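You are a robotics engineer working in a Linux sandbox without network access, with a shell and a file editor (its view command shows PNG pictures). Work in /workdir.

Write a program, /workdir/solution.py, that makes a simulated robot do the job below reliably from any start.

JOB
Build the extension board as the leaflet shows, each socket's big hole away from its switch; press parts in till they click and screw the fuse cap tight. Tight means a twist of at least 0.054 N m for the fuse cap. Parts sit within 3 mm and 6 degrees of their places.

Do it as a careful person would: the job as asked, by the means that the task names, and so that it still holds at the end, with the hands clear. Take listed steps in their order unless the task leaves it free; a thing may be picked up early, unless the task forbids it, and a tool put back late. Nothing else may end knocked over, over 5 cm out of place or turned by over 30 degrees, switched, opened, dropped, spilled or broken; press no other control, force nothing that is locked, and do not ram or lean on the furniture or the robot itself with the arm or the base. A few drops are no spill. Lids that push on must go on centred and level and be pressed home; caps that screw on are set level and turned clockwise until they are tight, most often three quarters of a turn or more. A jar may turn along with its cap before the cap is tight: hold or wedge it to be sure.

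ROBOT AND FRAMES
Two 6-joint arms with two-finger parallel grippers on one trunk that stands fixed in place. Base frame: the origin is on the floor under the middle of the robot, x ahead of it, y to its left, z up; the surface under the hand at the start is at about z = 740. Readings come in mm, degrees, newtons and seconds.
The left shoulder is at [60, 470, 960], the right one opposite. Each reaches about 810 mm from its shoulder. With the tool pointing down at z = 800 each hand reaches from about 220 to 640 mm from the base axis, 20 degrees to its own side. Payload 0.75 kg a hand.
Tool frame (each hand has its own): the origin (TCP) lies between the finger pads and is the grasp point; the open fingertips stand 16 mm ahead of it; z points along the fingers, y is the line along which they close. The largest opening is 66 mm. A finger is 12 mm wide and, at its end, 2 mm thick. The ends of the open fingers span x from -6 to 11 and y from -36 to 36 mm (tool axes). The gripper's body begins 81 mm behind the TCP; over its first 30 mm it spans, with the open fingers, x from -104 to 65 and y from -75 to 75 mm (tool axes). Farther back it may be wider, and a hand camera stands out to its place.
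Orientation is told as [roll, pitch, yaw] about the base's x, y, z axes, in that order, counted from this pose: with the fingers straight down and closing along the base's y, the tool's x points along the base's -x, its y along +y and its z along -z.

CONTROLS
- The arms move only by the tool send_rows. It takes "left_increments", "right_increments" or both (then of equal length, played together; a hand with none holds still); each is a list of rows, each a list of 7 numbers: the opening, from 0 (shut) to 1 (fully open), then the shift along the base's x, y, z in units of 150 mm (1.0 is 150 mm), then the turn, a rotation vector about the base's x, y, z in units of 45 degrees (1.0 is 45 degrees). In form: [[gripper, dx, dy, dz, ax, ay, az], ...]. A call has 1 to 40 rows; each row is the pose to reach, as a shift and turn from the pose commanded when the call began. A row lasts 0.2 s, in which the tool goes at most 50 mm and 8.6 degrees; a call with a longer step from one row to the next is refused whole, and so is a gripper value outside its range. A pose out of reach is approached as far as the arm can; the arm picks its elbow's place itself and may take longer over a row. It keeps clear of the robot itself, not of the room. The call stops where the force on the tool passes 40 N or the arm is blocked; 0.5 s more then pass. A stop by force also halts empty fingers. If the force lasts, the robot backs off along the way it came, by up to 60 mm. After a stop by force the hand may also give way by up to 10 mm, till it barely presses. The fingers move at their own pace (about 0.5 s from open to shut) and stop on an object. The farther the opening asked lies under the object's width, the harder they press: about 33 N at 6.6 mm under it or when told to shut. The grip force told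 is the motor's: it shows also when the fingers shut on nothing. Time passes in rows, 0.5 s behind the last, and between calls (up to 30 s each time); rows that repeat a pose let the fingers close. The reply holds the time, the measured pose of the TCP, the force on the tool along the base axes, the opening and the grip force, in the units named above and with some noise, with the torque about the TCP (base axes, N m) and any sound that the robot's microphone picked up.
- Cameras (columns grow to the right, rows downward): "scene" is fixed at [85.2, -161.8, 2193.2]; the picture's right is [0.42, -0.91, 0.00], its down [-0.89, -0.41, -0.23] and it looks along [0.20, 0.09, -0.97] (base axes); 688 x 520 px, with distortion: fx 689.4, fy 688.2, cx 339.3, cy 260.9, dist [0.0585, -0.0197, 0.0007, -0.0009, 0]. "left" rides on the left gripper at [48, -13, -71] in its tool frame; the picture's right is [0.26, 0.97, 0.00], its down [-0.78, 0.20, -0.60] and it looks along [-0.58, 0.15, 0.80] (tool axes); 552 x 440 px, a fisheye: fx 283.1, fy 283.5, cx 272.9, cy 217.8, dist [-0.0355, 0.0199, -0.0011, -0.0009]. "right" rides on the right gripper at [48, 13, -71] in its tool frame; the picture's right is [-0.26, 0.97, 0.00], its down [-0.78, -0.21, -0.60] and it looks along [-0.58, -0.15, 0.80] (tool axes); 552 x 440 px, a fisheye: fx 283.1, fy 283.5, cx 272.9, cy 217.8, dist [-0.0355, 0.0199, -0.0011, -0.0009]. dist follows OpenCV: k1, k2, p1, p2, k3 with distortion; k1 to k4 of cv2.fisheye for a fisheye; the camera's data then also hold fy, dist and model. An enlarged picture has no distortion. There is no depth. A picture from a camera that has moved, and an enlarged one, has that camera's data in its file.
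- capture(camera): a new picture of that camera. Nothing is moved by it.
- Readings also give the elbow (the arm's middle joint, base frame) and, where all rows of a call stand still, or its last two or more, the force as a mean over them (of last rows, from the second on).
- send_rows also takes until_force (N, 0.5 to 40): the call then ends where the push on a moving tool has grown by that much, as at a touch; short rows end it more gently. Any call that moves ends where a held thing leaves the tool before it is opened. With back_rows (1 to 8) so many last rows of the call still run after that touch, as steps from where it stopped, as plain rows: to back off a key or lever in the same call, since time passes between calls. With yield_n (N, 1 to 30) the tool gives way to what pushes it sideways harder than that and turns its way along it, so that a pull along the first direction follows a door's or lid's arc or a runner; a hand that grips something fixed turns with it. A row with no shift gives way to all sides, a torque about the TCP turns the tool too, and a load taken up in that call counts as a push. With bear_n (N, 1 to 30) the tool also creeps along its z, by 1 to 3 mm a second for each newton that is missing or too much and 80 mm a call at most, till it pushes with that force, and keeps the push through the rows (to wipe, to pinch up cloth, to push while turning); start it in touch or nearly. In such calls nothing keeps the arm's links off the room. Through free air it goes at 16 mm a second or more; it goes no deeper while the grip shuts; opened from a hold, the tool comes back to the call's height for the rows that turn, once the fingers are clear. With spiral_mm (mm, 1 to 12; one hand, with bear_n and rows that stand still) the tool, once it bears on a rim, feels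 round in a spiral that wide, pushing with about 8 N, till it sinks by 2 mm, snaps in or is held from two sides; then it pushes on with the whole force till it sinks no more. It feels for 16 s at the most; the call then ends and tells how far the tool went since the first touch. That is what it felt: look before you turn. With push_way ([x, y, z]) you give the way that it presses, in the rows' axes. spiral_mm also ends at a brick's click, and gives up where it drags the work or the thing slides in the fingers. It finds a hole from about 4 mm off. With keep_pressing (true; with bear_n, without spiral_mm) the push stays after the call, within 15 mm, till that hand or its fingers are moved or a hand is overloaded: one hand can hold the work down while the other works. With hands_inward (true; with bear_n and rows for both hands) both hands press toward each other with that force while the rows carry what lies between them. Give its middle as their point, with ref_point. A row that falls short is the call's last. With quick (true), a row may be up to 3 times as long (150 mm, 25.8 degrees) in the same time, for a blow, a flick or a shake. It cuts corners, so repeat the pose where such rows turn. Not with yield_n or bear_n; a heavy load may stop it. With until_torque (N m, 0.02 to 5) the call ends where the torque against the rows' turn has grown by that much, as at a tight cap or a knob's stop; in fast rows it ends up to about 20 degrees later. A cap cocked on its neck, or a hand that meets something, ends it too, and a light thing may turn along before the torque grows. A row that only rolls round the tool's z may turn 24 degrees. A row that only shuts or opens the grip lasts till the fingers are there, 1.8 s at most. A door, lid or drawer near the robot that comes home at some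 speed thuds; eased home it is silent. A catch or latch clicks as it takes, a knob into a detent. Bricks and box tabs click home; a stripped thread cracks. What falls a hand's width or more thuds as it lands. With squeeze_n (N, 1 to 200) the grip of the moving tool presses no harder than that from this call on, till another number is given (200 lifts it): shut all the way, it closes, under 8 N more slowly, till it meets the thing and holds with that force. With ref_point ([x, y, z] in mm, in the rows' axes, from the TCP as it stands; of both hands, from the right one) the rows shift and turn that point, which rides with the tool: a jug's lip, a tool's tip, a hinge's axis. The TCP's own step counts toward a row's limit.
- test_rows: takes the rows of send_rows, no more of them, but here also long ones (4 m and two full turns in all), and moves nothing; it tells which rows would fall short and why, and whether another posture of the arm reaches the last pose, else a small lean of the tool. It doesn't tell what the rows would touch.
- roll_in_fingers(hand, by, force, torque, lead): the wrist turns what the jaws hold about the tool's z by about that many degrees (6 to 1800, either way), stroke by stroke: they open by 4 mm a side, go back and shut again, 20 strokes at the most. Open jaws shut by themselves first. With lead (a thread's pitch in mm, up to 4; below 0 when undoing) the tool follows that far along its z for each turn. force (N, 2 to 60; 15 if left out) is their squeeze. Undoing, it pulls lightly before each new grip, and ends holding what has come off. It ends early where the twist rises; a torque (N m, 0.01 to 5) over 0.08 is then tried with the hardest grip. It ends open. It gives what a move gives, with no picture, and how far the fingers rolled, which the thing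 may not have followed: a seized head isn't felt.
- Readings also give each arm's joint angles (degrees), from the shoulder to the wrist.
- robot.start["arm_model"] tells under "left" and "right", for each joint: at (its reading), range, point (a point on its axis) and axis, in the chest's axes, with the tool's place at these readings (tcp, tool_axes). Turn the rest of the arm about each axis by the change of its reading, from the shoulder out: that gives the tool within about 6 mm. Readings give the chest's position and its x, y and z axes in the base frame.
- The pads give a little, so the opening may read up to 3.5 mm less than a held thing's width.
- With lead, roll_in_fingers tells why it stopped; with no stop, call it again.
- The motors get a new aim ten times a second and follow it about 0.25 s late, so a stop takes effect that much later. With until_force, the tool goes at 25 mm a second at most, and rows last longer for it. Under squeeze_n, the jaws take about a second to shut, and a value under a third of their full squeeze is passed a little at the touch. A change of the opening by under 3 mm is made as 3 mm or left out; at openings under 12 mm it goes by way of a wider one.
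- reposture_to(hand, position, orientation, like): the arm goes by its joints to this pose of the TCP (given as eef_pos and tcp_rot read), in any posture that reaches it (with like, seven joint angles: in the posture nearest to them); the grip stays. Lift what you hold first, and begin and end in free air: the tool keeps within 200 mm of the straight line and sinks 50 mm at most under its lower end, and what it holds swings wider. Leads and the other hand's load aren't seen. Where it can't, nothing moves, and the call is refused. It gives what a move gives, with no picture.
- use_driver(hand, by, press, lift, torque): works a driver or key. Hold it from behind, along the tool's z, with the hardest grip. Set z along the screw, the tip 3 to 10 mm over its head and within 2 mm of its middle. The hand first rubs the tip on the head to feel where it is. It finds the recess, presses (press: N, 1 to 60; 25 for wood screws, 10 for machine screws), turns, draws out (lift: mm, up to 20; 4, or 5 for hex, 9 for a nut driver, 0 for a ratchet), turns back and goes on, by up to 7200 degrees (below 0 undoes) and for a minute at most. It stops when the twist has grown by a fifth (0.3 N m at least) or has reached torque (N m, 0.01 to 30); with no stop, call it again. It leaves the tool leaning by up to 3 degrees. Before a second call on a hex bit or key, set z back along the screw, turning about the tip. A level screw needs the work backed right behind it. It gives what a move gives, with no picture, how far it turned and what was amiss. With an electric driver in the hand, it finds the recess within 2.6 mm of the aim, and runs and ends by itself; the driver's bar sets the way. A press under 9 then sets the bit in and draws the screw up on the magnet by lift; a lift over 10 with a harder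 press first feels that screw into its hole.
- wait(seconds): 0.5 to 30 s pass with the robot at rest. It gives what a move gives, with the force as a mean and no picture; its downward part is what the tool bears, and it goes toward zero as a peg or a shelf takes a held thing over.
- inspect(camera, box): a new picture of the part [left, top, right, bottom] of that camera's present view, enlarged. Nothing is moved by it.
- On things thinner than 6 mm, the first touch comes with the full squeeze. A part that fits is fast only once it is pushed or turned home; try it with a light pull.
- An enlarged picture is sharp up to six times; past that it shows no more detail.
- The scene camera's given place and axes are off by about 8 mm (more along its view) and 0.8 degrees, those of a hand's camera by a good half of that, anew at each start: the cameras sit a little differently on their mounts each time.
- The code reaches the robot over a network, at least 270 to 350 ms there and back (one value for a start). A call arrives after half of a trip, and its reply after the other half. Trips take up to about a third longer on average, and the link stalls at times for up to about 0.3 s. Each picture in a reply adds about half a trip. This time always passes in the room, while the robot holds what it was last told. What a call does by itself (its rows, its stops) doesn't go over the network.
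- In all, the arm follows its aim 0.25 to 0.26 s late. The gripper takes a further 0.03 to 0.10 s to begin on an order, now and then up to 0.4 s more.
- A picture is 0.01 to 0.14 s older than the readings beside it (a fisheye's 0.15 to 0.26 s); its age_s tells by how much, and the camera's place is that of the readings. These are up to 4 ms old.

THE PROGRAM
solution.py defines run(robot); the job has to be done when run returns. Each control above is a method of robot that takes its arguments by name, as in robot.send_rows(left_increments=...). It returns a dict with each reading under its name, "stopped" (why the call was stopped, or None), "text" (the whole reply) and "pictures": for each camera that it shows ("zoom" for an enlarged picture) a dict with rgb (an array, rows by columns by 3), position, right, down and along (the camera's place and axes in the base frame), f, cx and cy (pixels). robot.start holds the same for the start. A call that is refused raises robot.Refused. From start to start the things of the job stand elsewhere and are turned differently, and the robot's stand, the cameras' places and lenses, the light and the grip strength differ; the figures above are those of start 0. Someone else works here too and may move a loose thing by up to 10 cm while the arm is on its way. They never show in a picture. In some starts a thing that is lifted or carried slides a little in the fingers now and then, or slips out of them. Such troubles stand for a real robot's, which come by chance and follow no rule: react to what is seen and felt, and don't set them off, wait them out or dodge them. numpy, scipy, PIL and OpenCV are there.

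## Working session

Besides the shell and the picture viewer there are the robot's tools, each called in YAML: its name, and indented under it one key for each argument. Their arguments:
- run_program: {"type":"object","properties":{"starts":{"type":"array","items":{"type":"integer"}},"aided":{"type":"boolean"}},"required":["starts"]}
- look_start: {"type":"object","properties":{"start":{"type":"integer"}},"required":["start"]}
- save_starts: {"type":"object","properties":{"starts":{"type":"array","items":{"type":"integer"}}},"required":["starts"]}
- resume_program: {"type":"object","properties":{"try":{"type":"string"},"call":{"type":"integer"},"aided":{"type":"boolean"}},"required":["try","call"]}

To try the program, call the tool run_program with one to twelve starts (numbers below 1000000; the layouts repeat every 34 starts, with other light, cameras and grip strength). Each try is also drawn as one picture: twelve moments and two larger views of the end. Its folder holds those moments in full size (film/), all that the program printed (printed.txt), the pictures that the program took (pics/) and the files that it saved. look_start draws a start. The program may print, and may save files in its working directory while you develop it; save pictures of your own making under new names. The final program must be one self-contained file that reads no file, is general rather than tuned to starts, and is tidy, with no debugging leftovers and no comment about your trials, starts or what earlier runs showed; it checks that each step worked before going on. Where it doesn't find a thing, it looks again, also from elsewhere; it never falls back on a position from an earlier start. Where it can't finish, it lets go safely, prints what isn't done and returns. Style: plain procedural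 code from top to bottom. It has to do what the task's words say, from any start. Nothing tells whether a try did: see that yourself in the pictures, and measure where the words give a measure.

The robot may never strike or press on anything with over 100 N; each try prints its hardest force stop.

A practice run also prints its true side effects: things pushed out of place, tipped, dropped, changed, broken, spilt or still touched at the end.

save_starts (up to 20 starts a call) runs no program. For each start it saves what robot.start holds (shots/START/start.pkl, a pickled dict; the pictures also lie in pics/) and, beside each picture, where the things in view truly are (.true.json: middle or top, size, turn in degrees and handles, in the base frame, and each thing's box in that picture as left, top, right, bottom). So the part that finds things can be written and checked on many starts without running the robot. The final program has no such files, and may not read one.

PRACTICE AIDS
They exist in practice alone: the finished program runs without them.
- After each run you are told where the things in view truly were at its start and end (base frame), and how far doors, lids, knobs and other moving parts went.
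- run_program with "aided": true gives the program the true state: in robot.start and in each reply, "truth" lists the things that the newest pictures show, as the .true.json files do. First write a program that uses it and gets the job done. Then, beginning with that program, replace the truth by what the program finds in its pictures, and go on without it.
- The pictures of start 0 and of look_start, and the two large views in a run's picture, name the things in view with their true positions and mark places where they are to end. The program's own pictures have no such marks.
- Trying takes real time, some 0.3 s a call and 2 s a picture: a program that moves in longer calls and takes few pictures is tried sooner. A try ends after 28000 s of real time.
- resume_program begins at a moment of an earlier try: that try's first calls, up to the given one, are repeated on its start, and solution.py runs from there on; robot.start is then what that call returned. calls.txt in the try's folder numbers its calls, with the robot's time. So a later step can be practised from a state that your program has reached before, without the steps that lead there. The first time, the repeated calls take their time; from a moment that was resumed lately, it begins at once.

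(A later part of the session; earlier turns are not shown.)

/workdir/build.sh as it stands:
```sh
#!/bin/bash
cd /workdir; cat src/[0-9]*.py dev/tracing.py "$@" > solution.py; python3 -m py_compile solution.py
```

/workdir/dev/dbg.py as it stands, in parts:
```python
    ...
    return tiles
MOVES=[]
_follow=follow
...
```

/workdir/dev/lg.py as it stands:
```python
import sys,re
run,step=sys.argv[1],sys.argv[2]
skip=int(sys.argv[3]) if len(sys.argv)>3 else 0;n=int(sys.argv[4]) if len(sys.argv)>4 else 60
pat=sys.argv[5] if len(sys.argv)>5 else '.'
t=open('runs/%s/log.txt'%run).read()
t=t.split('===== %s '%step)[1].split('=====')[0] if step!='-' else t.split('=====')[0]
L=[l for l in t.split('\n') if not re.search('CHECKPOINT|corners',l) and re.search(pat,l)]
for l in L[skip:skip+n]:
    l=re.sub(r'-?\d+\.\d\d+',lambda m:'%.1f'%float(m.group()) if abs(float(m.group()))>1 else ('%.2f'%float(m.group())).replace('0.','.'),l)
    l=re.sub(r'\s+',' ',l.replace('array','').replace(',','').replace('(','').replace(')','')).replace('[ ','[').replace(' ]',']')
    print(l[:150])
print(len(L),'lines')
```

```bash
cd /workdir && cat src/80_inserting* src/90_main*
```

```text
# ---------------------------------------------------------------- putting parts in
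# A part is tilted so that one corner of its foot dips into the hole, with room to spare. The corner is
# then moved against the hole's walls, and the part is righted as it goes down along them.

STEPS = [(name, at(20, y, 6)) for name, (y, _) in RAIL_PLACES.items()]
STEPS += [("surge guard", at(-108, 0, 6)), ("frame", at(0, 0, 29)), ("charger", at(-106, 24, 24))]
STEPS += [("socket", at(x, 24, 24)) for x in COLUMNS] + [("switch", at(x, -30, 24)) for x in COLUMNS]
STEPS += [("holder", at(-113, -30, 24)), ("lamp", at(-86, -30, 24)), ("cover", at(0, 0, 40))]
STEPS += [("fuse", at(-113, -30, 40)), ("cap", at(-113, -30, 52))]
# Each kind's foot: its size and its tilts along x and y; the room that its corner is given; and how far
# under the rim it lies when dipped, when fully worked in and when seated. The cover's holes go over the
# modules, so its corner is that of the modules and its room lies outward.
FEET = {kind: dict(zip(("size", "tilts", "spare", "dip", "depth", "guide"), map(np.array, values)))
        for kinds, *values in (
            (RAIL_PLACES, (200, 12), (2.3, 23), (4.5, 2.8), 4.3, 8, 7),
            (["surge guard"], (24, 40), (17, 10), 2.8, 3.8, 6, 5.5),
            (["frame"], (260, 104), (2, 5), 3.5, 3.6, 5.5, 5),
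            (["charger"], (18, 40), (24, 11), 2.8, 4.7, 13, 16),
            (["socket"], (36, 40), (12, 11), 2.8, 4.7, 13, 16),
            (["switch"], (18, 25), (24, 18), 2.8, 4.5, 13, 16),
            (["holder"], (14, 14), (24, 24), 2.0, 3.6, 13, 16),
            (["lamp"], (10, 10), (24, 24), 1.8, 3.0, 13, 16),
            (["cover"], (240, 93), (9, 7), -3.2, 3.6, 4.5, 12),
            (["fuse"], (6, 6), (24, 24), 1.2, 2.2, 13, 20),
            (["cap"], (13, 13), (10, 10), -1.2, 1.6, 4, 8))
        for kind in kinds}


def look_at_board(world, arm, picture, place, doubt, but=None):
    T = world["board"]["pose"]
    others = [fingers(arm)] + ([(MODELS[arm["held"]["kind"]], held_pose(arm))] if arm["held"] else [])
    others += [(MODELS[but["kind"]], but["pose"])] if but else []
    covariance = about(T, apply(T, place[:3, 3]), (doubt, doubt, 1.0), (0.3, 0.3, doubt / 3))
    fit = locate(picture, board_model(world, but), T, covariance, others)
    trace("board", fit and round(fit["score"], 2), fit and twist_to(T @ place, fit["pose"] @ place), picture=picture, fits=[fit])
    if not fit or fit["score"] < 0.4:
        raise Setback("the board isn't where it was")
    move_board(world, fit["pose"])


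def line_up(world, arm, place, doubt):
    """Finds the held part in a picture, and the board too unless there is no doubt about that."""
    kind = arm["held"]["kind"]
    low, high = bounds(kind)
    rim = frame_points(low[0] - 45, high[0] + 45, low[1] - 45, high[1] + 45, FEET[kind]["guide"], 30)
    picture = hand_picture(world, arm, np.vstack([surroundings(kind, held_pose(arm), 6),
                                                  apply(world["board"]["pose"] @ place, rim)]))
    look_in_hand(arm, picture, [(board_model(world), world["board"]["pose"])])
    if doubt:
        look_at_board(world, arm, picture, place, doubt)


def hover_over(world, arm, place):
    """Lines the held part up from above its place. A long part hides too much, so it is held aside for that."""
    kind, board = arm["held"]["kind"], world["board"]["pose"]
    above = raised(board @ place @ inv(arm["in hand"]), HOVER + release_height(kind))
    if kind in LONG:
        shifts = np.array(list(itertools.product(range(-120, 121, 40), range(-120, 121, 40), (10, 40, 70))))
        tools, rim = shifted(above, shifts), frame_points(-134, 134, -56, 56, 34, 10)
        fine = (leeway(joints_for(arm, tools)) > 3) & (clearances(relief(world)[2:], tools, hand_points(arm))[0] > 20)
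        merits = np.sqrt(share_in_sight(arm, tools, apply(board, rim[np.abs(rim[:, 0]) > 90])))
        merits += 2 * fine - np.linalg.norm(shifts, axis=1) / 800
        trace("aside", shifts[merits.argmax()], merits.max())
        travel(world, arm, joints_for(arm, tools[merits.argmax()] if fine.any() else above))
        line_up(world, arm, place, 4)
    travel(world, arm, joints_for(arm, above))
    if kind not in LONG:
        line_up(world, arm, place, 4)


def corners_of(kind):
    """The ways in which the foot of a part can lead: toward its corners, or all round."""
    if kind in ROUND:
        return list(rz(np.arange(0, 360, 45))[:, :2, 0])
    return [np.array(signs) for signs in ((1, 1), (-1, 1), (-1, -1), (1, -1))[:2 if kind == "cover" else 4]]


def dipped(kind, corner, sideways, depth, tilt):
    """The pose, from its seat, of a tilted part whose corner lies so far beyond its place and under the rim."""
    foot = FEET[kind]
    angles, point = foot["tilts"] * corner * tilt, np.r_[corner * foot["size"] / 2, 0]
    return pose(rot((-angles[1], angles[0], 0)), point + np.r_[corner * sideways, foot["guide"] - depth]) @ pose(p=-point)


def tilted_poses(kind):
    """For each corner, the poses from its seat in which a part leans most on its way in."""
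    return np.array([[dipped(kind, corner, 0, 4, tilt) for tilt in ((1, 1), (kind not in LONG, 1))]
                     for corner in corners_of(kind)])


def best_corner(world, arm, place, tried):
    """The corner with which the hand has most room, and that rather pushes the board back than away."""
    kind, seat = arm["held"]["kind"], world["board"]["pose"] @ place
    maps, corners = relief(world), corners_of(kind)
    tools = seat @ tilted_poses(kind) @ inv(arm["in hand"])
    room, tools = leeway(joints_for(arm, tools)).min(1), tools[:, 0]
    q, final = joints_for(arm, tools), joints_for(arm, seat @ inv(arm["in hand"]))
    tips = clearances(maps[:1], tools, opened(TIP_POINTS, arm["opening"]))[0]
    points = np.vstack([opened(ROOT_POINTS, arm["opening"]), BODY_POINTS])
    body = clearances(maps[1:2], tools, points)[0]
    drift = seat[:2, :2].T @ (world["board"]["pose"] - world["home"])[:2, 3]
    eye = apply(tools, arm["camera"][None, :3, 3])[:, 0] - tools[:, :3, 3]
    costs = (np.abs(q - final).max(1) / 15 + np.maximum(8 - room, 0) * 3 + np.maximum(1 - tips, 0)
             + np.maximum(6 - body, 0) * 3 + 50 * near_stand(arm, q, points) + np.array(corners) @ (drift * FEET[kind]["spare"]) / 25
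             + np.maximum(0.65 - eye[:, 2] / np.linalg.norm(eye, axis=1), 0) * 12
             + [2 * sum(np.array_equal(corner, other) for other in tried) for corner in corners])
    trace("corners", costs, room.round(), tips.round(), body.round())
    if room[costs.argmin()] < 0:
        raise Setback(f"the arm can't tilt the {kind} into its place")
    return corners[costs.argmin()]


def height_left(world, arm, place):
    """How far the highest corner of the held part's foot stands above its seat."""
    foot = level(rectangle(*FEET[arm["held"]["kind"]]["size"]), 0)
    return apply(inv(world["board"]["pose"] @ place) @ held_pose(arm), foot)[:, 2].max()


def work_in(world, arm, place, corner):
    """Takes the held part from above its hole down into it; True if it went in."""
    kind = arm["held"]["kind"]
    size, _, spare, dip, depth, guide = FEET[kind].values()
    long, fuse = kind in LONG, 13 * (kind == "cap")
    entry = TUNE.get("entry", -0.45 if kind in ROUND else -1)
    dip = TUNE.get("dip", dip)

    def tool(sideways, depth, tilt):
        return world["board"]["pose"] @ place @ dipped(kind, corner, sideways * spare, depth, tilt) @ inv(arm["in hand"])

    glide(world, arm, tool(entry, -8 - fuse, 1), 15)
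    if not long:
        line_up(world, arm, place, 2)
    point = apply(arm["in hand"], np.r_[corner * size / 2, 0])
    arrive(world, arm, tool(entry, -3 - fuse, 1), np.array([point, arm["in hand"][:3, 3]]), TUNE.get("tolerance", 1.0))
    trace("above", corner, cstate(world, arm, place, corner))
    sink(world, arm, tool(entry, dip, 1), point)
    trace("dipped", cstate(world, arm, place, corner), arm["force"])
    # Stages: sideways in x and y (in spares), depth, tilt along x and y, push along x and y, and the rows that it takes.
    # The board gives way to the push, so the part keeps on moving to stay in touch with the walls.
    righted = min(depth, 2 * dip + 1)
    stages = [(entry, entry, dip, 1, 1, 0, 0, 0)]
    if long:
        stages += [(0.6, -1, dip + 0.5, 1, 1, 1, 0, 4), (0.9, -1, dip + 0.5, 0, 1, 1, 0, 4)]
    stages += [(1.0 if long else 0.7, 0.7, dip + 1, not long, 1, 1, 1, 4),
               (1.1 if long else 0.9, 1.0, (dip + 1 + righted) / 2, (not long) / 2, 0.5, 1, 1, 4),
               (1.2, 1.2, righted, 0, 0, 1, 1, 4), (0, 0, depth, 0, 0, 0, 0, 3)]
    for a, b in zip(stages, stages[1:]):
        rows = np.linspace(a, b, b[-1] + 1)[1:]
        tools = np.array([tool(row[:2], row[2], row[3:5]) for row in rows])
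        path = joints_for(arm, tools)
        pushes = (rows[:, 5:7] * corner * np.copysign(TUNE.get("push", 0.4), spare)) @ (world["board"]["pose"] @ place)[:3, :2].T
        follow(world, arm, path, [strain(arm, q, apply(true_pose(arm, q), point), push) for q, push in zip(path, pushes)])
        trace("stage", cstate(world, arm, place, corner), arm["force"])
        if apply(tool_pose(arm), point)[2] - apply(tools[-1], point)[2] > 4.5:
            break
    relax(world, arm)
    line_up(world, arm, place, 0 if long else 3)
    trace("in?", round(height_left(world, arm, place), 1), off(world, arm, place))
    return guide - height_left(world, arm, place) > min(0.4 * min(depth, guide), 3)


def press(world, arm, point, forces):
    """Pushes down at a point, harder each time, till something clicks."""
    push, before, clicks = strain(arm, arm["target"], point, -UP), 0, arm["clicks"]
    for force in forces:
        ramp = np.r_[np.linspace(before, force, 5)[1:], force]
        reply, before = follow(world, arm, [arm["target"]] * 5, np.outer(ramp, push), pressing=True), force
        trace("press", force, twist_to(true_pose(arm, arm["target"]), tool_pose(arm)), arm["force"])
        if arm["clicks"] > clicks or reply["stopped"]:
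            break
    follow(world, arm, [arm["target"]] * 2, pressing=True)


def press_with_fingertips(world, thing, offset):
    """Presses on a part, this far along it from its middle, with the shut fingers of the better placed hand."""
    kind, arms = thing["kind"], list(world["arms"].values())
    spot = apply(thing["place"], (offset, -7 if kind in PLATES else 0, bounds(kind)[1][2]))
    maps, point = relief(world), apply(world["board"]["pose"], spot)
    tools = pose(ATTITUDES, point - ATTITUDES @ FINGERTIP)
    costs = np.array([tool_costs(arm, maps, raised(tools, 6), np.zeros(len(tools)), True) for arm in arms])
    if not np.isfinite(costs.min()):
        raise Setback(f"no hand can press on the {kind}")
    arm, T = arms[costs.min(1).argmin()], tools[costs.min(0).argmin()]
    park(world, but=arm)
    arm["grip"], clicks = 0, arm["clicks"]
    travel(world, arm, joints_for(arm, raised(T, 40)))
    picture = hand_picture(world, arm, box_corners(point - 70, point + (70, 70, 0)))
    look_at_board(world, arm, picture, pose(p=spot), 4, thing)
    T = shifted(T, apply(world["board"]["pose"], spot) - point)
    arrive(world, arm, raised(T, 4 + thing["height"]), FINGERTIP[None], 1.2)
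    glide(world, arm, T, 3)
    press(world, arm, apply(T, FINGERTIP), (8,) if kind == "fuse" else (12, 20, 27, 34, 41, 48))
    thing["clicked"] = arm["clicks"] > clicks
    arm["grip"] = 0
    rise(world, arm)
    return arm


def look_at_seat(world, arm, thing):
    """Notes how high a part that was let go stands above its seat. Outside its hole it is loose again."""
    kind, place, guide = thing["kind"], thing["place"], FEET[thing["kind"]]["guide"]
    if kind in LONG:
        sights = [world["board"]["pose"][:3, :3] @ rx(slant) @ -UP for slant in (40, -40)]
        arm = bring_camera(world, surroundings(kind, thing["pose"], 0), 230, sights) or arm
    picture = hand_picture(world, arm, surroundings(kind, thing["pose"], 35))
    look_at_board(world, arm, picture, place, 4, thing)
    others = [fingers(arm), (board_model(world, thing), world["board"]["pose"])]
    swing = min(12, 600 / np.ptp(bounds(kind), axis=0).max())
    inside, outside = (locate(picture, MODELS[kind], raised(thing["pose"], height), covariance, others, good=0.9)
                       for height, covariance in ((1, spread((0.3, 0.3, guide / 3), (1, 1, swing / 12))),
                                                  (guide, spread((5, 5, 2), swing))))
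    scores = [fit["score"] if fit else 0 for fit in (inside, outside)]
    trace("seat", kind, np.array(scores), [twist_to(np.eye(4), inv(thing["pose"]) @ fit["pose"]) for fit in (inside, outside) if fit], picture=picture, fits=[inside])
    if max(scores) < 0.45:
        thing.update(state="gone", pose=raised(thing["pose"], guide), propped=True)
        raise Setback(f"the {kind} isn't at its place")
    T = outside["pose"] if scores[1] > scores[0] + 0.1 else inside["pose"]
    thing["height"] = apply(inv(thing["pose"]) @ T, level(rectangle(*FEET[kind]["size"]), 0))[:, 2].max()
    if thing["height"] > (4 if kind in RAIL_PLACES else guide - 1):
        thing.update(state="loose", pose=T, propped=True)
        raise Setback(f"the {kind} lies outside its place")


def is_home(world, arm, thing):
    """The rails and the fuse only rest in their seats; all other parts click."""
    if thing["clicked"]:
        return True
    look_at_seat(world, arm, thing)
    return thing["kind"] in (*RAIL_PLACES, "fuse") and thing["height"] < 2


def release_height(kind):
    """How far above its seat a part is let go, where the fingers can't follow it all the way."""
    return float(FEET[kind]["guide"] - FEET[kind]["depth"] + 1.5) if kind in ("cover", "fuse", "cap") else 0.0


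def insert(world, arm, place):
    """Brings the held part into its place, presses it as far as the grip allows, and lets it go."""
    thing, tried, clicks = arm["held"], [], arm["clicks"]
    kind = thing["kind"]
    park(world, but=arm)
    while True:
        hover_over(world, arm, place)
        slide = twist_to(inv(arm["grasp"]), arm["in hand"])
        if kind not in ("fuse", *RAIL_PLACES) and (norm(slide[3:]) > 10 or slide[2] > 3 or norm(slide[:3]) > 6):
            raise Setback(f"the {kind} has slid in the fingers")
        if not tried: checkpoint(world, "above%d" % world["step"])
        tried.append(best_corner(world, arm, place, tried))
        if work_in(world, arm, place, tried[-1]):
            break
        rise(world, arm, 8 + FEET[kind]["guide"] + 13 * (kind == "cap"))
        if len(tried) == 4:
            raise Setback(f"the {kind} doesn't go in")
    trace("TRIES", kind, len(tried))
    if kind == "cap":
        turn_cap(world, arm, clear_turn(world, arm, arm["target"])[1])
    elif not release_height(kind) and arm["clicks"] == clicks:
        glide(world, arm, raised(true_pose(arm, arm["target"]), -max(height_left(world, arm, place) - 1, 0)), 3)
        if arm["clicks"] == clicks:
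            press(world, arm, apply(world["board"]["pose"] @ place, middle(kind)),
                  (12,) if kind in RAIL_PLACES else (12, 20, 27))
    let_go(world, arm, 9 if kind == "cap" else 2.5)
    thing.update(state="seated", place=place, pose=world["board"]["pose"] @ place, height=0.0,
                 clicked=arm["clicks"] > clicks)
    rise(world, arm)
    return thing


# ---------------------------------------------------------------- the job

def get_ready(world):
    """Maps the table and calibrates both arms."""
    for postures in (PARKED, ASIDE):
        for hand, arm in world["arms"].items():
            reposture(world, arm, postures[hand])
        try:
            survey(world, scene_view(world))
            break
        except Setback as setback:
            print(f"Looking again: {setback}.")
    else:
        raise Setback("the board and the leaflet aren't to be found")
    trace([(t["kind"], round(t["merit"], 2)) for t in world["things"]])
    for arm in world["arms"].values():
        if not persist(world, calibrate, arm):
            raise Setback(f"the {arm['hand']} arm can't be calibrated")
    world["room"] = room_heights(world)
    persist(world, remap)
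    persist(world, bring_nearer)


def fit_part(world, kind, place):
    """Does one step of the leaflet, going on from wherever an earlier attempt has left it."""
    thing = next((thing for thing in things_of(world, kind, ["seated"])
                  if norm((thing["place"] - place)[:3, 3]) < 1), None)
    if thing is None:
        arm = next((arm for arm in world["arms"].values() if arm["held"]), None)
        if arm is None:
            move = fetch(world, kind, raised(world["board"]["pose"] @ place, release_height(kind)))
            arm = move["arm"]
            arm["place"] = pose((inv(world["board"]["pose"]) @ move["to"])[:3, :3], place[:3, 3])
        thing = insert(world, arm, arm["place"])
        if kind != "cap" and is_home(world, arm, thing):
            return
    if kind == "cap":
        return screw_tight(world, thing)
    for offset in (22, -30, 74) if kind in LONG else (0, 0):
        if thing["clicked"] or is_home(world, press_with_fingertips(world, thing, offset), thing):
            return
    raise Setback(f"the {kind} doesn't go home")


def clear_hands(world, keep=()):
    """Lifts the hands off the work and puts down what they hold, but for these kinds."""
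    for arm in world["arms"].values():
        if not arm["held"] and arm["grip"] == 0 and arm["opening"] > 3:
            set_grip(world, arm, arm["opening"] + 8)
        if tool_pose(arm)[2, 3] < TABLE + 110:
            rise(world, arm)
        if arm["held"] and arm["held"]["kind"] not in keep:
            put_aside(world, arm)


def persist(world, step, *arguments):
    """True once the step is done; after each setback the hands are cleared and the map is renewed."""
    for attempt in range(8):
        try:
            if attempt:
                clear_hands(world, keep=["fuse"])
                remap(world)
            step(world, *arguments)
            return True
        except (Setback, world["robot"].Refused) as setback:
            print(f"Setback: {setback}.")
    return False


def run(robot):
    robot = Counted(robot)
    world = {"robot": robot, "arms": {hand: new_arm(robot.start, hand) for hand in HANDS}, "moves": 0}
    TRACE["world"] = world
    take_readings(world, robot.start)
    try:
        get_ready(world)
    except (Setback, robot.Refused) as setback:
        print(f"Nothing is done: {setback}.")
        return
    checkpoint(world, "cal")
    build(world, 0)


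def build(world, first):
    for number, (kind, place) in list(enumerate(STEPS))[first:]:
        world["step"] = number
        trace("=====", number, kind)
        if not persist(world, fit_part, kind, place):
            print("Not done:", ", ".join(kind for kind, _ in STEPS[number:]) + ".")
            break
        checkpoint(world, "done%d" % number)
    else:
        print("The extension board is built and its fuse cap is tight.")
    try:
        clear_hands(world)
        park(world)
    except (Setback, world["robot"].Refused) as setback:
        print(f"The hands aren't parked: {setback}.")
```

```bash
cd /workdir && python3 - <<'E'
s=open('dev/dbg.py').read()
i=s.index('MOVES=[]')
open('dev/dbg_moves.py','w').write(s[i:])
open('dev/dbg.py','w').write(s[:i])
E
./build.sh dev/dbg.py && cat dev/tracing.py | head -80; cat dev/sum.sh
```

```text
import pickle,time,os,sys
from PIL import Image
np.set_printoptions(precision=2,suppress=True,linewidth=220)
TRACE={'n':0,'world':None}
import builtins
def log(*a,**k):
    with open('log.txt','a') as f: builtins.print(*a,file=f)
def print(*a,**k):
    log(*a);builtins.print(*a,flush=True)
def trace(*a,picture=None,fits=()):
    tag=''
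    if picture is not None:
        TRACE['n']+=1;tag='#%d'%TRACE['n']
        im=(255*(picture['rgb']/255.)**.7).astype(np.uint8)
        for r in fits:
            if r is None: continue
            px=project(picture,apply(r['pose'],r['edges']['points']))[0]
            for (u,v),m in zip(px,r['matched']):
                cv2.circle(im,(int(round(u)),int(round(v))),1,(0,255,0) if m>.5 else (255,0,255),-1)
        Image.fromarray(im).save('o%03d.jpg'%TRACE['n'],quality=88)
        pickle.dump({'jpg':cv2.imencode('.jpg',picture['rgb'],[1,96])[1],**{k:v for k,v in picture.items() if k not in('rgb','smooth')},
           'fits':[r and r['pose'] for r in fits],'tag':a[:2],'arms':{h:{k:v for k,v in arm.items() if k!='lens'} for h,arm in TRACE['world']['arms'].items()},
           'things':TRACE['world']['things']},open('p%03d.pkl'%TRACE['n'],'wb'))
    log('[%d]'%TRACE['world']['robot'].calls,*[str(x).replace('np.float64','') for x in a],tag,flush=True)
KNOWN=('time_s','eef_pos','tcp_rot','wrist_force','mean force','moment','opening','gripper_force','joint angles','elbow','chest position','chest axes','stops so far')
class Counted:
    def __init__(s,robot,calls=0): s.r=robot;s.calls=calls;s.start=robot.start;s.Refused=robot.Refused;s.last=robot.start
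    def __getattr__(s,name):
        def f(**k):
            r=getattr(s.r,name)(**k);s.calls+=1;s.last=r
            extra=[l for l in r['text'].split('\n') if l.split(':')[0].replace('left_','').replace('right_','') not in KNOWN and 'joints allow' not in l and name!='inspect']
            if extra: log('[%d] ROBOT'%s.calls,name,' | '.join(extra)[:400])
            return r
        return f
def checkpoint(world,name):
    pickle.dump({**{k:v for k,v in world.items() if k not in('robot','room','table')},'table':np.packbits(world['table']),'calls':world['robot'].calls,'start':{'pictures':{'scene':world['robot'].start['pictures']['scene']}}},open('ck_%s.pkl'%name,'wb'))
    log('CHECKPOINT',name,world['robot'].calls)
def restore(robot,f):
    w=pickle.load(open(f,'rb'));w['robot']=Counted(robot,w['calls']);w['robot'].start=w['start'];TRACE['world']=w
    w['table']=np.unpackbits(w['table']).reshape(MAP_SIZE)>0;w['room']=room_heights(w);take_readings(w,robot.start);return w
TUNE={}
for d in runs/$1_*; do echo "$d $(grep -E 'TRIES' $d/log.txt | sed -E 's/.*TRIES (live |neutral |earth )?(....?).* ([0-9]) *$/\2\3/' | tr '\n' ' ')"; done
```

run_program:
  starts: [7,16,2,6,13,23,26,28]

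```text
start 7: the program ran to its end; ended at 1823 s after 801 calls; force stops 0; side effects: none; picture: runs/054_start7/film.png
truly, at the start (base frame, mm): board shell middle [435.0, 30.0, 757.0], turned -90.0 degrees; earth rail middle [365.0, 325.0, 748.0], turned -85.0 degrees; neutral rail middle [320.0, 340.0, 748.0], turned -90.0 degrees; live rail middle [259.0, 336.0, 748.0], turned -106.0 degrees; cartridge fuse middle [545.0, -25.0, 760.0], turned -90.0 degrees; surge guard middle [349.0, -269.0, 748.0], turned 135.0 degrees; grid frame middle [562.0, 414.0, 746.0], turned -142.0 degrees; socket module middle [264.0, 183.0, 754.0], turned 180.0 degrees; switch module middle [343.0, -183.0, 751.0], turned -41.0 degrees; socket module middle [331.0, 95.0, 754.0], turned -133.0 degrees; switch module middle [606.0, -204.0, 751.0], turned 24.0 degrees; socket module middle [250.0, 108.0, 754.0], turned 179.0 degrees; switch module middle [289.0, -306.0, 751.0], turned 83.0 degrees; socket module middle [310.0, -48.0, 754.0], turned -66.0 degrees; switch module middle [238.0, -22.0, 751.0], turned 90.0 degrees; charging module middle [270.0, -188.0, 751.0], turned 132.0 degrees
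truly, at the end (base frame, mm): board shell middle [436.0, 33.0, 757.0], turned -91.0 degrees; earth rail middle [463.0, 12.0, 754.0], turned 89.0 degrees; neutral rail middle [437.0, 12.0, 754.0], turned 89.0 degrees; live rail middle [410.0, 13.0, 754.0], turned -91.0 degrees; cartridge fuse middle [545.0, -25.0, 760.0], turned -90.0 degrees; surge guard middle [438.0, 141.0, 754.0], turned -90.0 degrees; grid frame middle [440.0, 115.0, 780.0], turned -91.0 degrees; socket module middle [264.0, 183.0, 754.0], turned 180.0 degrees; switch module middle [343.0, -183.0, 751.0], turned -41.0 degrees; socket module middle [331.0, 95.0, 754.0], turned -133.0 degrees; switch module middle [606.0, -204.0, 751.0], turned 24.0 degrees; socket module middle [250.0, 108.0, 754.0], turned 179.0 degrees; switch module middle [289.0, -306.0, 751.0], turned 83.0 degrees; socket module middle [310.0, -48.0, 754.0], turned -66.0 degrees; switch module middle [238.0, -22.0, 751.0], turned 90.0 degrees; charging module middle [270.0, -188.0, 751.0], turned 132.0 degrees
Setback: the frame doesn't go in.
Setback: the frame doesn't go in.
Setback: the frame has slipped out of the fingers.
Setback: no frame is to be found.
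Setback: no frame is to be found.
Setback: no frame is to be found.
Setback: no frame is to be found.
Setback: no frame is to be found.
Not done: frame, charger, socket, socket, socket, socket, switch, switch, switch, switch, holder, lamp, cover, fuse, cap.

start 16: the program ran to its end; ended at 895 s after 424 calls; force stops 0; side effects: none; picture: runs/054_start16/film.png
truly, at the start (base frame, mm): board shell middle [487.0, 171.0, 757.0], turned -90.0 degrees; earth rail middle [441.0, 526.0, 748.0], turned -85.0 degrees; neutral rail middle [396.0, 531.0, 748.0], turned -86.0 degrees; live rail middle [319.0, 436.0, 748.0], turned -68.0 degrees; surge guard middle [400.0, -107.0, 748.0], turned -119.0 degrees; grid frame middle [581.0, 536.0, 746.0], turned 65.0 degrees; socket module middle [314.0, 256.0, 754.0], turned -93.0 degrees; switch module middle [302.0, 30.0, 751.0], turned -131.0 degrees; socket module middle [385.0, 265.0, 754.0], turned -164.0 degrees; switch module middle [655.0, 98.0, 751.0], turned -146.0 degrees; socket module middle [329.0, 136.0, 754.0], turned 26.0 degrees; switch module middle [449.0, -335.0, 751.0], turned 151.0 degrees; socket module middle [385.0, 64.0, 754.0], turned -98.0 degrees; switch module middle [345.0, -242.0, 751.0], turned -78.0 degrees; charging module middle [437.0, -31.0, 751.0], turned 174.0 degrees; pilot lamp middle [374.0, 206.0, 747.0], turned -77.0 degrees
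truly, at the end (base frame, mm): board shell middle [491.0, 170.0, 757.0], turned -90.0 degrees; earth rail middle [518.0, 149.0, 754.0], turned 90.0 degrees; neutral rail middle [491.0, 150.0, 754.0], turned 90.0 degrees; live rail middle [464.0, 150.0, 754.0], turned 89.0 degrees; surge guard middle [492.0, 278.0, 754.0], turned 91.0 degrees; grid frame middle [491.0, 177.0, 774.0], turned -90.0 degrees; socket module middle [314.0, 256.0, 754.0], turned -93.0 degrees; switch module middle [302.0, 30.0, 751.0], turned -131.0 degrees; socket module middle [385.0, 265.0, 754.0], turned -164.0 degrees; switch module middle [585.0, 341.0, 751.0], turned -134.0 degrees; socket module middle [329.0, 136.0, 754.0], turned 26.0 degrees; switch module middle [449.0, -335.0, 751.0], turned 151.0 degrees; socket module middle [385.0, 64.0, 754.0], turned -98.0 degrees; switch module middle [345.0, -242.0, 751.0], turned -78.0 degrees; charging module middle [437.0, -31.0, 751.0], turned 174.0 degrees; pilot lamp middle [374.0, 206.0, 747.0], turned -77.0 degrees
Setback: the earth rail lies outside its place.
Setback: the board isn't where it was.
Setback: the board isn't where it was.
Setback: the board isn't where it was.
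Setback: the board isn't where it was.
Setback: the board isn't where it was.
Setback: the board isn't where it was.
Setback: the board isn't where it was.
Setback: the board isn't where it was.
Not done: frame, charger, socket, socket, socket, socket, switch, switch, switch, switch, holder, lamp, cover, fuse, cap.

start 2: the program ran to its end; ended at 2265 s after 1052 calls; force stops 0; side effects: none; picture: runs/054_start2/film.png
truly, at the start (base frame, mm): board shell middle [435.0, 130.0, 757.0], turned -90.0 degrees; earth rail middle [456.0, 516.0, 748.0], turned -104.0 degrees; neutral rail middle [371.0, 472.0, 748.0], turned -102.0 degrees; live rail middle [292.0, 434.0, 748.0], turned -77.0 degrees; surge guard middle [268.0, 60.0, 748.0], turned -143.0 degrees; grid frame middle [608.0, 495.0, 746.0], turned -80.0 degrees; socket module middle [330.0, 250.0, 754.0], turned 134.0 degrees; switch module middle [395.0, -213.0, 751.0], turned 169.0 degrees; socket module middle [253.0, 154.0, 754.0], turned -78.0 degrees; switch module middle [345.0, 160.0, 751.0], turned 97.0 degrees; socket module middle [547.0, 249.0, 754.0], turned -90.0 degrees; switch module middle [377.0, -281.0, 751.0], turned -20.0 degrees; socket module middle [303.0, -13.0, 754.0], turned -87.0 degrees; switch module middle [253.0, -221.0, 751.0], turned -104.0 degrees; charging module middle [316.0, -258.0, 751.0], turned 28.0 degrees; pilot lamp middle [248.0, 280.0, 747.0], turned -157.0 degrees
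truly, at the end (base frame, mm): board shell middle [435.0, 126.0, 757.0], turned -88.0 degrees; earth rail middle [463.0, 107.0, 754.0], turned 92.0 degrees; neutral rail middle [436.0, 106.0, 754.0], turned -88.0 degrees; live rail middle [409.0, 105.0, 754.0], turned -88.0 degrees; surge guard middle [431.0, 234.0, 754.0], turned -88.0 degrees; grid frame middle [435.0, 126.0, 775.0], turned -88.0 degrees; socket module middle [461.0, 79.0, 778.0], turned -88.0 degrees; switch module middle [403.0, 181.0, 778.0], turned -89.0 degrees; socket module middle [463.0, 27.0, 778.0], turned -88.0 degrees; switch module middle [409.0, 25.0, 778.0], turned 91.0 degrees; socket module middle [457.0, 183.0, 778.0], turned -88.0 degrees; switch module middle [405.0, 129.0, 778.0], turned -88.0 degrees; socket module middle [459.0, 131.0, 778.0], turned -88.0 degrees; switch module middle [407.0, 77.0, 778.0], turned 91.0 degrees; charging module middle [455.0, 233.0, 778.0], turned 91.0 degrees; pilot lamp middle [402.0, 211.0, 779.0], turned 5.0 degrees
Setback: the socket has slid in the fingers.
Setback: the switch has slid in the fingers.
The extension board is built and its fuse cap is tight.

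start 6: the program crashed; ended at 1837 s after 875 calls; force stops 1, the hardest at 43 N; side effects: none; picture: runs/054_start6/film.png
truly, at the start (base frame, mm): board shell middle [484.0, 135.0, 757.0], turned -93.0 degrees; earth rail middle [460.0, 439.0, 748.0], turned -98.0 degrees; neutral rail middle [373.0, 454.0, 748.0], turned -101.0 degrees; live rail middle [286.0, 447.0, 748.0], turned -86.0 degrees; cartridge fuse middle [606.0, 55.0, 760.0], turned -94.0 degrees; surge guard middle [656.0, -135.0, 748.0], turned -67.0 degrees; grid frame middle [613.0, 536.0, 746.0], turned -63.0 degrees; socket module middle [368.0, 242.0, 754.0], turned -170.0 degrees; switch module middle [432.0, -248.0, 751.0], turned 46.0 degrees; socket module middle [372.0, 154.0, 754.0], turned -78.0 degrees; switch module middle [308.0, -219.0, 751.0], turned -161.0 degrees; socket module middle [350.0, 73.0, 754.0], turned 97.0 degrees; switch module middle [390.0, -50.0, 751.0], turned -15.0 degrees; socket module middle [303.0, -35.0, 754.0], turned 68.0 degrees; switch module middle [523.0, -336.0, 751.0], turned -115.0 degrees; charging module middle [397.0, -318.0, 751.0], turned -85.0 degrees
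truly, at the end (base frame, mm): board shell middle [486.0, 134.0, 757.0], turned -91.0 degrees; earth rail middle [513.0, 113.0, 754.0], turned -91.0 degrees; neutral rail middle [486.0, 114.0, 754.0], turned -91.0 degrees; live rail middle [459.0, 114.0, 754.0], turned 89.0 degrees; cartridge fuse middle [606.0, 55.0, 760.0], turned -94.0 degrees; grid frame middle [486.0, 134.0, 775.0], turned -91.0 degrees; socket module middle [509.0, 34.0, 778.0], turned -91.0 degrees; switch module middle [456.0, 86.0, 778.0], turned 88.0 degrees; socket module middle [510.0, 86.0, 778.0], turned -91.0 degrees; switch module middle [457.0, 190.0, 778.0], turned -91.0 degrees; socket module middle [510.0, 137.0, 778.0], turned -91.0 degrees; switch module middle [456.0, 138.0, 778.0], turned 88.0 degrees; socket module middle [511.0, 189.0, 778.0], turned -91.0 degrees; switch module middle [455.0, 34.0, 778.0], turned -90.0 degrees; charging module middle [512.0, 239.0, 778.0], turned 88.0 degrees; pilot lamp middle [458.0, 220.0, 779.0], turned -1.0 degrees
Setback: the charger isn't where it was.
Setback: the cover has slipped out of the fingers.
Setback: the cover has slipped out of the fingers.
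Traceback (most recent call last):
  File "solution.py", line 2269, in run
    build(world, 0)
    ~~~~~^^^^^^^^^^
  File "solution.py", line 2276, in build
    if not persist(world, fit_part, kind, place):
           ~~~~~~~^^^^^^^^^^^^^^^^^^^^^^^^^^^^^^
  File "solution.py", line 2250, in persist
    remap(world)
    ~~~~~^^^^^^^
  File "solution.py", line 1692, in remap
    if missing(world) and (view := hand_view(world, np.array(spot, float))):
                                   ~~~~~~~~~^^^^^^^^^^^^^^^^^^^^^^^^^^^^^^
  File "solution.py", line 1625, in hand_view
    return add_contrast(view)
  File "solution.py", line 884, in add_contrast
    top = cv2.convexHull(cv2.findNonZero(cv2.morphologyEx(np.uint8(bare), cv2.MORPH_OPEN, np.ones((5, 5)))))
cv2.error: OpenCV(4.12.0) /io/opencv/modules/imgproc/src/convhull.cpp:143: error: (-215:Assertion failed) total >= 0 && (depth == CV_32F || depth == CV_32S) in function 'convexHull'

start 13: the program ran to its end; ended at 2830 s after 1329 calls; force stops 0; side effects: none; picture: runs/054_start13/film.png
truly, at the start (base frame, mm): board shell middle [445.0, 57.0, 757.0], turned -91.0 degrees; earth rail middle [369.0, 437.0, 748.0], turned 93.0 degrees; neutral rail middle [312.0, 446.0, 748.0], turned 80.0 degrees; live rail middle [243.0, 396.0, 748.0], turned -90.0 degrees; cartridge fuse middle [559.0, 110.0, 760.0], turned -101.0 degrees; surge guard middle [276.0, -333.0, 748.0], turned 137.0 degrees; grid frame middle [527.0, 412.0, 746.0], turned -94.0 degrees; socket module middle [313.0, 229.0, 754.0], turned -14.0 degrees; switch module middle [412.0, -248.0, 751.0], turned 15.0 degrees; socket module middle [342.0, 125.0, 754.0], turned -76.0 degrees; switch module middle [277.0, -429.0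, 751.0], turned -77.0 degrees; socket module middle [271.0, 116.0, 754.0], turned 160.0 degrees; switch module middle [343.0, -248.0, 751.0], turned 179.0 degrees; socket module middle [370.0, -127.0, 754.0], turned 7.0 degrees; switch module middle [411.0, -352.0, 751.0], turned -134.0 degrees; charging module middle [321.0, 25.0, 751.0], turned 20.0 degrees
truly, at the end (base frame, mm): board shell middle [456.0, 58.0, 757.0], turned -90.0 degrees; earth rail middle [483.0, 37.0, 754.0], turned -90.0 degrees; neutral rail middle [456.0, 37.0, 754.0], turned 90.0 degrees; live rail middle [429.0, 38.0, 754.0], turned 90.0 degrees; surge guard middle [456.0, 166.0, 754.0], turned -90.0 degrees; grid frame middle [456.0, 58.0, 775.0], turned -90.0 degrees; socket module middle [480.0, 114.0, 778.0], turned -90.0 degrees; switch module middle [426.0, 10.0, 778.0], turned 89.0 degrees; socket module middle [480.0, -42.0, 778.0], turned -89.0 degrees; switch module middle [426.0, -42.0, 778.0], turned -89.0 degrees; socket module middle [480.0, 62.0, 778.0], turned -90.0 degrees; switch module middle [426.0, 62.0, 778.0], turned -89.0 degrees; socket module middle [480.0, 10.0, 778.0], turned -90.0 degrees; switch module middle [426.0, 114.0, 778.0], turned 89.0 degrees; charging module middle [480.0, 164.0, 778.0], turned 89.0 degrees; pilot lamp middle [426.0, 144.0, 779.0], turned 1.0 degrees
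Setback: the right camera's views of the shell don't agree.
Setback: the fingers don't get down round the holder.
Setback: the cover doesn't go in.
Setback: the cover doesn't go in.
Setback: the cap lies outside its place.
The extension board is built and its fuse cap is tight.

start 23: the program ran to its end; ended at 179 s after 68 calls; force stops 0; side effects: none; picture: runs/054_start23/film.png
truly, at the start (base frame, mm): board shell middle [420.0, 108.0, 757.0], turned -92.0 degrees; earth rail middle [423.0, 486.0, 748.0], turned -96.0 degrees; neutral rail middle [319.0, 497.0, 748.0], turned -84.0 degrees; live rail middle [248.0, 402.0, 748.0], turned -79.0 degrees; surge guard middle [578.0, -18.0, 748.0], turned 101.0 degrees; grid frame middle [559.0, 429.0, 746.0], turned -96.0 degrees; socket module middle [429.0, 324.0, 754.0], turned -177.0 degrees; switch module middle [297.0, 269.0, 751.0], turned -88.0 degrees; socket module middle [250.0, 176.0, 754.0], turned -78.0 degrees; switch module middle [412.0, -183.0, 751.0], turned -84.0 degrees; socket module middle [246.0, 95.0, 754.0], turned -16.0 degrees; switch module middle [303.0, -374.0, 751.0], turned 18.0 degrees; socket module middle [284.0, -87.0, 754.0], turned 109.0 degrees; switch module middle [329.0, -169.0, 751.0], turned -57.0 degrees; charging module middle [285.0, -260.0, 751.0], turned -65.0 degrees; pilot lamp middle [364.0, -63.0, 747.0], turned -89.0 degrees
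truly, at the end (base frame, mm): board shell middle [420.0, 108.0, 757.0], turned -92.0 degrees; earth rail middle [423.0, 486.0, 748.0], turned -96.0 degrees; neutral rail middle [319.0, 497.0, 748.0], turned -84.0 degrees; live rail middle [248.0, 402.0, 748.0], turned -79.0 degrees; cartridge fuse middle [549.0, 95.0, 760.0], turned -101.0 degrees; surge guard middle [578.0, -18.0, 748.0], turned 101.0 degrees; grid frame middle [559.0, 429.0, 746.0], turned -96.0 degrees; socket module middle [429.0, 324.0, 754.0], turned -177.0 degrees; switch module middle [297.0, 269.0, 751.0], turned -88.0 degrees; socket module middle [250.0, 176.0, 754.0], turned -78.0 degrees; switch module middle [412.0, -183.0, 751.0], turned -84.0 degrees; socket module middle [246.0, 95.0, 754.0], turned -16.0 degrees; switch module middle [303.0, -374.0, 751.0], turned 18.0 degrees; socket module middle [284.0, -87.0, 754.0], turned 109.0 degrees; switch module middle [329.0, -169.0, 751.0], turned -57.0 degrees; charging module middle [285.0, -260.0, 751.0], turned -65.0 degrees
Setback: it found no way there; nothing moved.
Setback: it found no way there; nothing moved.
Setback: it found no way there; nothing moved.
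Setback: it found no way there; nothing moved.
Setback: it found no way there; nothing moved.
Setback: it found no way there; nothing moved.
Setback: it found no way there; nothing moved.
Setback: it found no way there; nothing moved.
Nothing is done: the right arm can't be calibrated.

start 26: the program ran to its end; ended at 2239 s after 1008 calls; force stops 0; side effects: none; picture: runs/054_start26/film.png
truly, at the start (base frame, mm): board shell middle [438.0, 185.0, 757.0], turned -88.0 degrees; earth rail middle [364.0, 504.0, 748.0], turned -94.0 degrees; neutral rail middle [300.0, 485.0, 748.0], turned -83.0 degrees; live rail middle [240.0, 587.0, 748.0], turned -84.0 degrees; surge guard middle [313.0, -308.0, 748.0], turned -19.0 degrees; grid frame middle [548.0, 499.0, 746.0], turned -166.0 degrees; socket module middle [332.0, 326.0, 754.0], turned 168.0 degrees; switch module middle [593.0, -111.0, 751.0], turned -155.0 degrees; socket module middle [252.0, 271.0, 754.0], turned -13.0 degrees; switch module middle [607.0, -18.0, 751.0], turned 65.0 degrees; socket module middle [304.0, 58.0, 754.0], turned 26.0 degrees; switch module middle [325.0, -225.0, 751.0], turned 96.0 degrees; socket module middle [579.0, 46.0, 754.0], turned 82.0 degrees; switch module middle [500.0, -300.0, 751.0], turned 127.0 degrees; charging module middle [279.0, -86.0, 751.0], turned -75.0 degrees; pilot lamp middle [400.0, 370.0, 747.0], turned 92.0 degrees
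truly, at the end (base frame, mm): board shell middle [439.0, 186.0, 757.0], turned -87.0 degrees; earth rail middle [468.0, 167.0, 754.0], turned 93.0 degrees; neutral rail middle [440.0, 167.0, 754.0], turned 92.0 degrees; live rail middle [414.0, 165.0, 754.0], turned -87.0 degrees; grid frame middle [439.0, 186.0, 775.0], turned -87.0 degrees; socket module middle [465.0, 139.0, 778.0], turned -88.0 degrees; switch module middle [411.0, 137.0, 778.0], turned 92.0 degrees; socket module middle [463.0, 191.0, 778.0], turned -87.0 degrees; switch module middle [414.0, 85.0, 778.0], turned -87.0 degrees; socket module middle [461.0, 243.0, 778.0], turned -87.0 degrees; switch module middle [409.0, 189.0, 778.0], turned 92.0 degrees; socket module middle [468.0, 88.0, 778.0], turned -88.0 degrees; switch module middle [407.0, 241.0, 778.0], turned -87.0 degrees; charging module middle [459.0, 293.0, 778.0], turned -87.0 degrees; pilot lamp middle [406.0, 271.0, 779.0], turned -147.0 degrees; fuse holder middle [404.0, 298.0, 782.0], turned 39.0 degrees
Setback: the fuse doesn't go home.
Setback: the fuse doesn't go home.
The extension board is built and its fuse cap is tight.

start 28: the program ran to its end; ended at 2259 s after 995 calls; force stops 0; side effects: none; picture: runs/054_start28/film.png
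truly, at the start (base frame, mm): board shell middle [444.0, 40.0, 757.0], turned 90.0 degrees; earth rail middle [364.0, 218.0, 748.0], turned -91.0 degrees; neutral rail middle [590.0, 338.0, 748.0], turned -102.0 degrees; live rail middle [275.0, 352.0, 748.0], turned -95.0 degrees; cartridge fuse middle [570.0, -8.0, 760.0], turned -80.0 degrees; surge guard middle [417.0, -156.0, 748.0], turned -48.0 degrees; grid frame middle [465.0, 359.0, 746.0], turned -94.0 degrees; socket module middle [279.0, 204.0, 754.0], turned -98.0 degrees; switch module middle [619.0, -144.0, 751.0], turned -92.0 degrees; socket module middle [323.0, 32.0, 754.0], turned -99.0 degrees; switch module middle [336.0, -135.0, 751.0], turned 165.0 degrees; socket module middle [249.0, -12.0, 754.0], turned -76.0 degrees; switch module middle [251.0, -299.0, 751.0], turned -129.0 degrees; socket module middle [257.0, -93.0, 754.0], turned -140.0 degrees; switch module middle [334.0, -358.0, 751.0], turned 17.0 degrees; charging module middle [267.0, -365.0, 751.0], turned -73.0 degrees
truly, at the end (base frame, mm): board shell middle [448.0, 40.0, 757.0], turned 88.0 degrees; earth rail middle [422.0, 61.0, 754.0], turned 88.0 degrees; neutral rail middle [449.0, 60.0, 754.0], turned -92.0 degrees; live rail middle [476.0, 59.0, 754.0], turned 88.0 degrees; surge guard middle [444.0, -68.0, 754.0], turned 87.0 degrees; grid frame middle [448.0, 40.0, 775.0], turned 88.0 degrees; socket module middle [424.0, 37.0, 778.0], turned 87.0 degrees; switch module middle [482.0, 139.0, 778.0], turned 87.0 degrees; socket module middle [426.0, 89.0, 778.0], turned 88.0 degrees; switch module middle [476.0, -17.0, 778.0], turned -91.0 degrees; socket module middle [422.0, -15.0, 778.0], turned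 88.0 degrees; switch module middle [478.0, 35.0, 778.0], turned 87.0 degrees; socket module middle [428.0, 141.0, 778.0], turned 88.0 degrees; switch module middle [480.0, 87.0, 778.0], turned 87.0 degrees; charging module middle [420.0, -65.0, 778.0], turned -92.0 degrees; pilot lamp middle [475.0, -47.0, 779.0], turned 138.0 degrees
Setback: the holder isn't where it was.
The extension board is built and its fuse cap is tight.
```

```bash
cd /workdir; bash dev/sum.sh 054; python3 dev/lg.py 054_start7 4 0 70 | cut -c1-210
```

```text
runs/054_start13 rail1 rail1 rail1 surg1 fram1 char1 sock1 sock1 sock1 sock1 swit1 swit2 swit1 swit1 hold1 lamp1 cove4 fuse1 cap1 cap1 
runs/054_start16 rail1 rail1 rail1 rail1 surg1 fram1 
runs/054_start2 rail1 rail1 rail1 surg1 fram2 char1 sock1 sock1 sock1 sock1 swit1 swit1 swit1 swit1 hold1 lamp1 cove4 fuse1 cap1 
runs/054_start23 
runs/054_start26 rail1 rail1 rail1 surg1 fram3 char1 sock1 sock1 sock1 sock1 swit1 swit1 swit1 swit1 hold1 lamp1 cove1 fuse1 cap2 
runs/054_start28 rail1 rail1 rail1 surg1 fram2 char1 sock1 sock1 sock1 sock1 swit1 swit1 swit1 swit1 hold1 lamp1 cove2 fuse1 cap2 
runs/054_start6 rail1 rail1 rail1 surg1 fram4 char1 sock1 sock1 sock1 sock1 swit1 swit1 swit1 swit2 hold2 lamp1 
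runs/054_start7 rail4 rail1 rail1 surg1 
frame 
[307] plan frame left True 1.0 20.5 30 [555.5 400.0 740.1] [426.9 13.0 770.3] tilts [0 0] 
[312] look frame .82 [-1.0 -.33 .73 .21 0.1 .03] #67
[315] at grasp [.17 .16 -0.6 0. -0. .04] [0.1 0.9 1.4] 
[316] shut 20.0 20.5 [-.02 .26 -1. -.06 .08 .04] [-4.7 0.5 3.2] 
[318] in hand frame [.99 .95 .89] [0. -0. 0. 0. 0. -0.] #68
[318] aside [-80 80 70] 2.4 
[323] in hand frame [0.8 .76 .72] [0. -0. 0. -0. 0. -0.] #69
[323] board .74 [.38 -.78 .53 .14 .03 -.17] #70
[327] above [-1 1] [-2.6 -3.8 -1.4 -5.2 -2.2 .16] 
[329] dipped [-2.7 -3.6 3.7 -5.0 -2.3 .28] [-0.3 -0.4 1.2] 
[330] stage [.43 -2.9 4.2 -5.1 -2.2 -.59] [5.5 -8. -3.2] 
[331] stage [6.1 -2.0 2.9 -5.0 .33 .34] [-6.6 8.6 0.8] 
[332] stage [4.0 .39 3.0 -5.2 .54 -.18] [-9.1 7.7 1.4] 
[333] stage [3.3 3.7 2.5 -2.4 .46 -.28] [6.5 -10. -1.8] 
[334] stage [2.6 3.8 2.5 -.11 .37 -.26] [6.2 -9.9 -2.2] 
[335] stage [.92 3.6 2.8 .27 .08 -.06] [4.2 -3.6 -2.4] 
[340] in hand frame [.41 .69 .64] [-.28 -.28 .16 -.47 -.84 -.21] #71
[340] in? 4.7 [-1.2 3.9 2.5 -.19 .92 .04] 
[341] aside [-80 80 70] 2.4 
[346] in hand frame [.72 .81 .76] [-.28 -.01 .02 0.4 -.95 -.13] #72
[346] board .78 [3.5 1.6 -.89 -.11 .01 -.09] #73
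[350] above [-1 -1] [-4.2 -3.8 -4.6 5.2 -2.1 0.1] 
[352] dipped [-2.9 -2.8 4.5 5.1 -1.9 .22] [-1.1 1.3 1.5] 
[353] stage [.15 -4.5 3.9 5.4 -2.2 .26] [8.2 -10.3 -2.9] 
[354] stage [3.2 -6. 2.6 5.5 -.05 -.01] [-4.5 6.7 1.5] 
[355] stage [4.3 -.31 3.4 5.5 -.05 -.27] [7.1 -7.6 -2.1] 
[356] stage [3.8 1.1 4.1 2.8 -.24 0.3] [-4.3 5.6 0.4] 
[357] stage [4.0 1.8 3.4 .42 -.25 .36] [-6.1 8.3 2.9] 
[358] stage [.02 -.38 3.6 -.08 -.06 0.2] [-8.5 10.5 2.2] 
[363] in hand frame [.42 .69 .66] [-.45 .11 .07 .31 -1.7 -.04] #74
[363] in? 4.0 [-.14 .78 2.3 -.18 .69 0.2] 
[364] aside [-80 80 70] 2.5 
[369] in hand frame [.83 .84 .78] [-.29 .01 -.02 .37 -1.8 -.04] #75
[369] board .78 [1.3 .53 -.07 -.06 -.21 .11] #76
[374] above [1 -1] [-2.8 -3.6 -4.6 5.2 1.7 -.08] 
[376] dipped [-3.3 -4. 4.5 5.1 1.7 -.05] [1.1 -1.4 0.7] 
[377] stage [1.3 -3.3 6.4 4.9 2.2 -.02] [-4.9 7.9 1.5] 
[378] stage [3.0 -3.9 6.2 4.9 .19 .07] [7.6 -8.1 -2.4] 
[379] stage [5.4 1.2 2.4 5.0 -.89 .27] [9.6 -8.9 -3.2] 
[380] stage [6.4 4.0 1.1 2.8 -.82 -.33] [-4.9 8.4 3.] 
[381] stage [8.4 4.4 .23 .38 -.73 -.34] [-3.7 6. 4.1] 
[386] in hand frame [.32 0.7 .63] [-.36 .36 -.08 -1.7 -2.1 .19] #77
[386] in? 7.0 [9.6 -4.2 4.2 -1.7 -.55 -.52] 
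[387] aside [-120 80 70] 2.4 
[392] in hand frame [.73 .77 .67] [-.49 .35 -.31 -1.3 -2.1 .11] #78
[392] board .73 [-1.6 -1.3 -.99 -.14 -.05 .15] #79
[396] above [-1 -1] [-4.0 -4.0 -4.3 5.0 -2.0 0.1] 
[399] dipped [-3.7 -4.7 3.5 5.1 -2.1 .04] [1.3 -1. 3.4] 
[400] stage [-.33 -4.1 4.0 5.2 -2.2 -.03] [6.9 -10.7 -4.4] 
[401] stage [1.8 -3.4 3.9 5.2 .04 -0.2] [-4.3 6.4 -0.5] 
[402] stage [2.9 2.3 4.1 5.4 -.34 .07] [8.8 -8.9 -4.] 
[403] stage [3.0 3.3 4.6 2.4 -.35 .26] [-5.1 5.8 -0.4] 
[404] stage [2.9 3.1 3.4 .42 -.26 .28] [-4.9 6.2 1.6] 
[405] stage [.51 1.3 3.1 -.09 .12 .22] [-8.8 10.8 4.7] 
[410] in hand frame [0.4 .73 .69] [-.46 .31 -.86 -.93 -2.6 -.24] #80
[410] in? 3.8 [-.55 -.78 2.2 0.2 .59 .57] 
Setback: the frame doesn't go in.
[417] in hand frame [.79 .88 .84] [-.59 .19 -.81 -1.1 -2.6 -.01] #81
[419] put down [-.18 1.8 -.15 -.07 -.23 .13] [-1.7 0.4 5.7] 
[433] look frame .73 [-.91 1.4 0.1 .08 -.11 .33] #82
[433] plan frame left True 1.0 20.5 30 [553.5 401. 741.0] [430.5 13.0 768.9] tilts [0 0] 
[438] look frame 0.8 [-.71 -.38 -.24 -.05 .08 .15] #83
[440] at grasp [-1.5 1.6 -1.8 .07 .24 .08] [-1.8 -0.8 2.] 
[441] shut 20.0 20.5 [-1.2 1.8 -2.3 .05 0.1 .08] [0.5 1.2 6.7] 
[443] in hand frame [0.8 .93 .87] [-.49 .18 0. 0.4 -.09 -.01] #84
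[443] aside [-80 80 70] 2.4 
[448] in hand frame [.83 .78 .74] [-.49 .18 0. 0.4 -.09 -.01] #85
[448] board .77 [-0.6 1.4 .49 0.2 -.07 0.6] #86
[452] above [-1 -1] [-2.5 -3.4 -2.2 4.9 -1.9 -.18] 
139 lines
```

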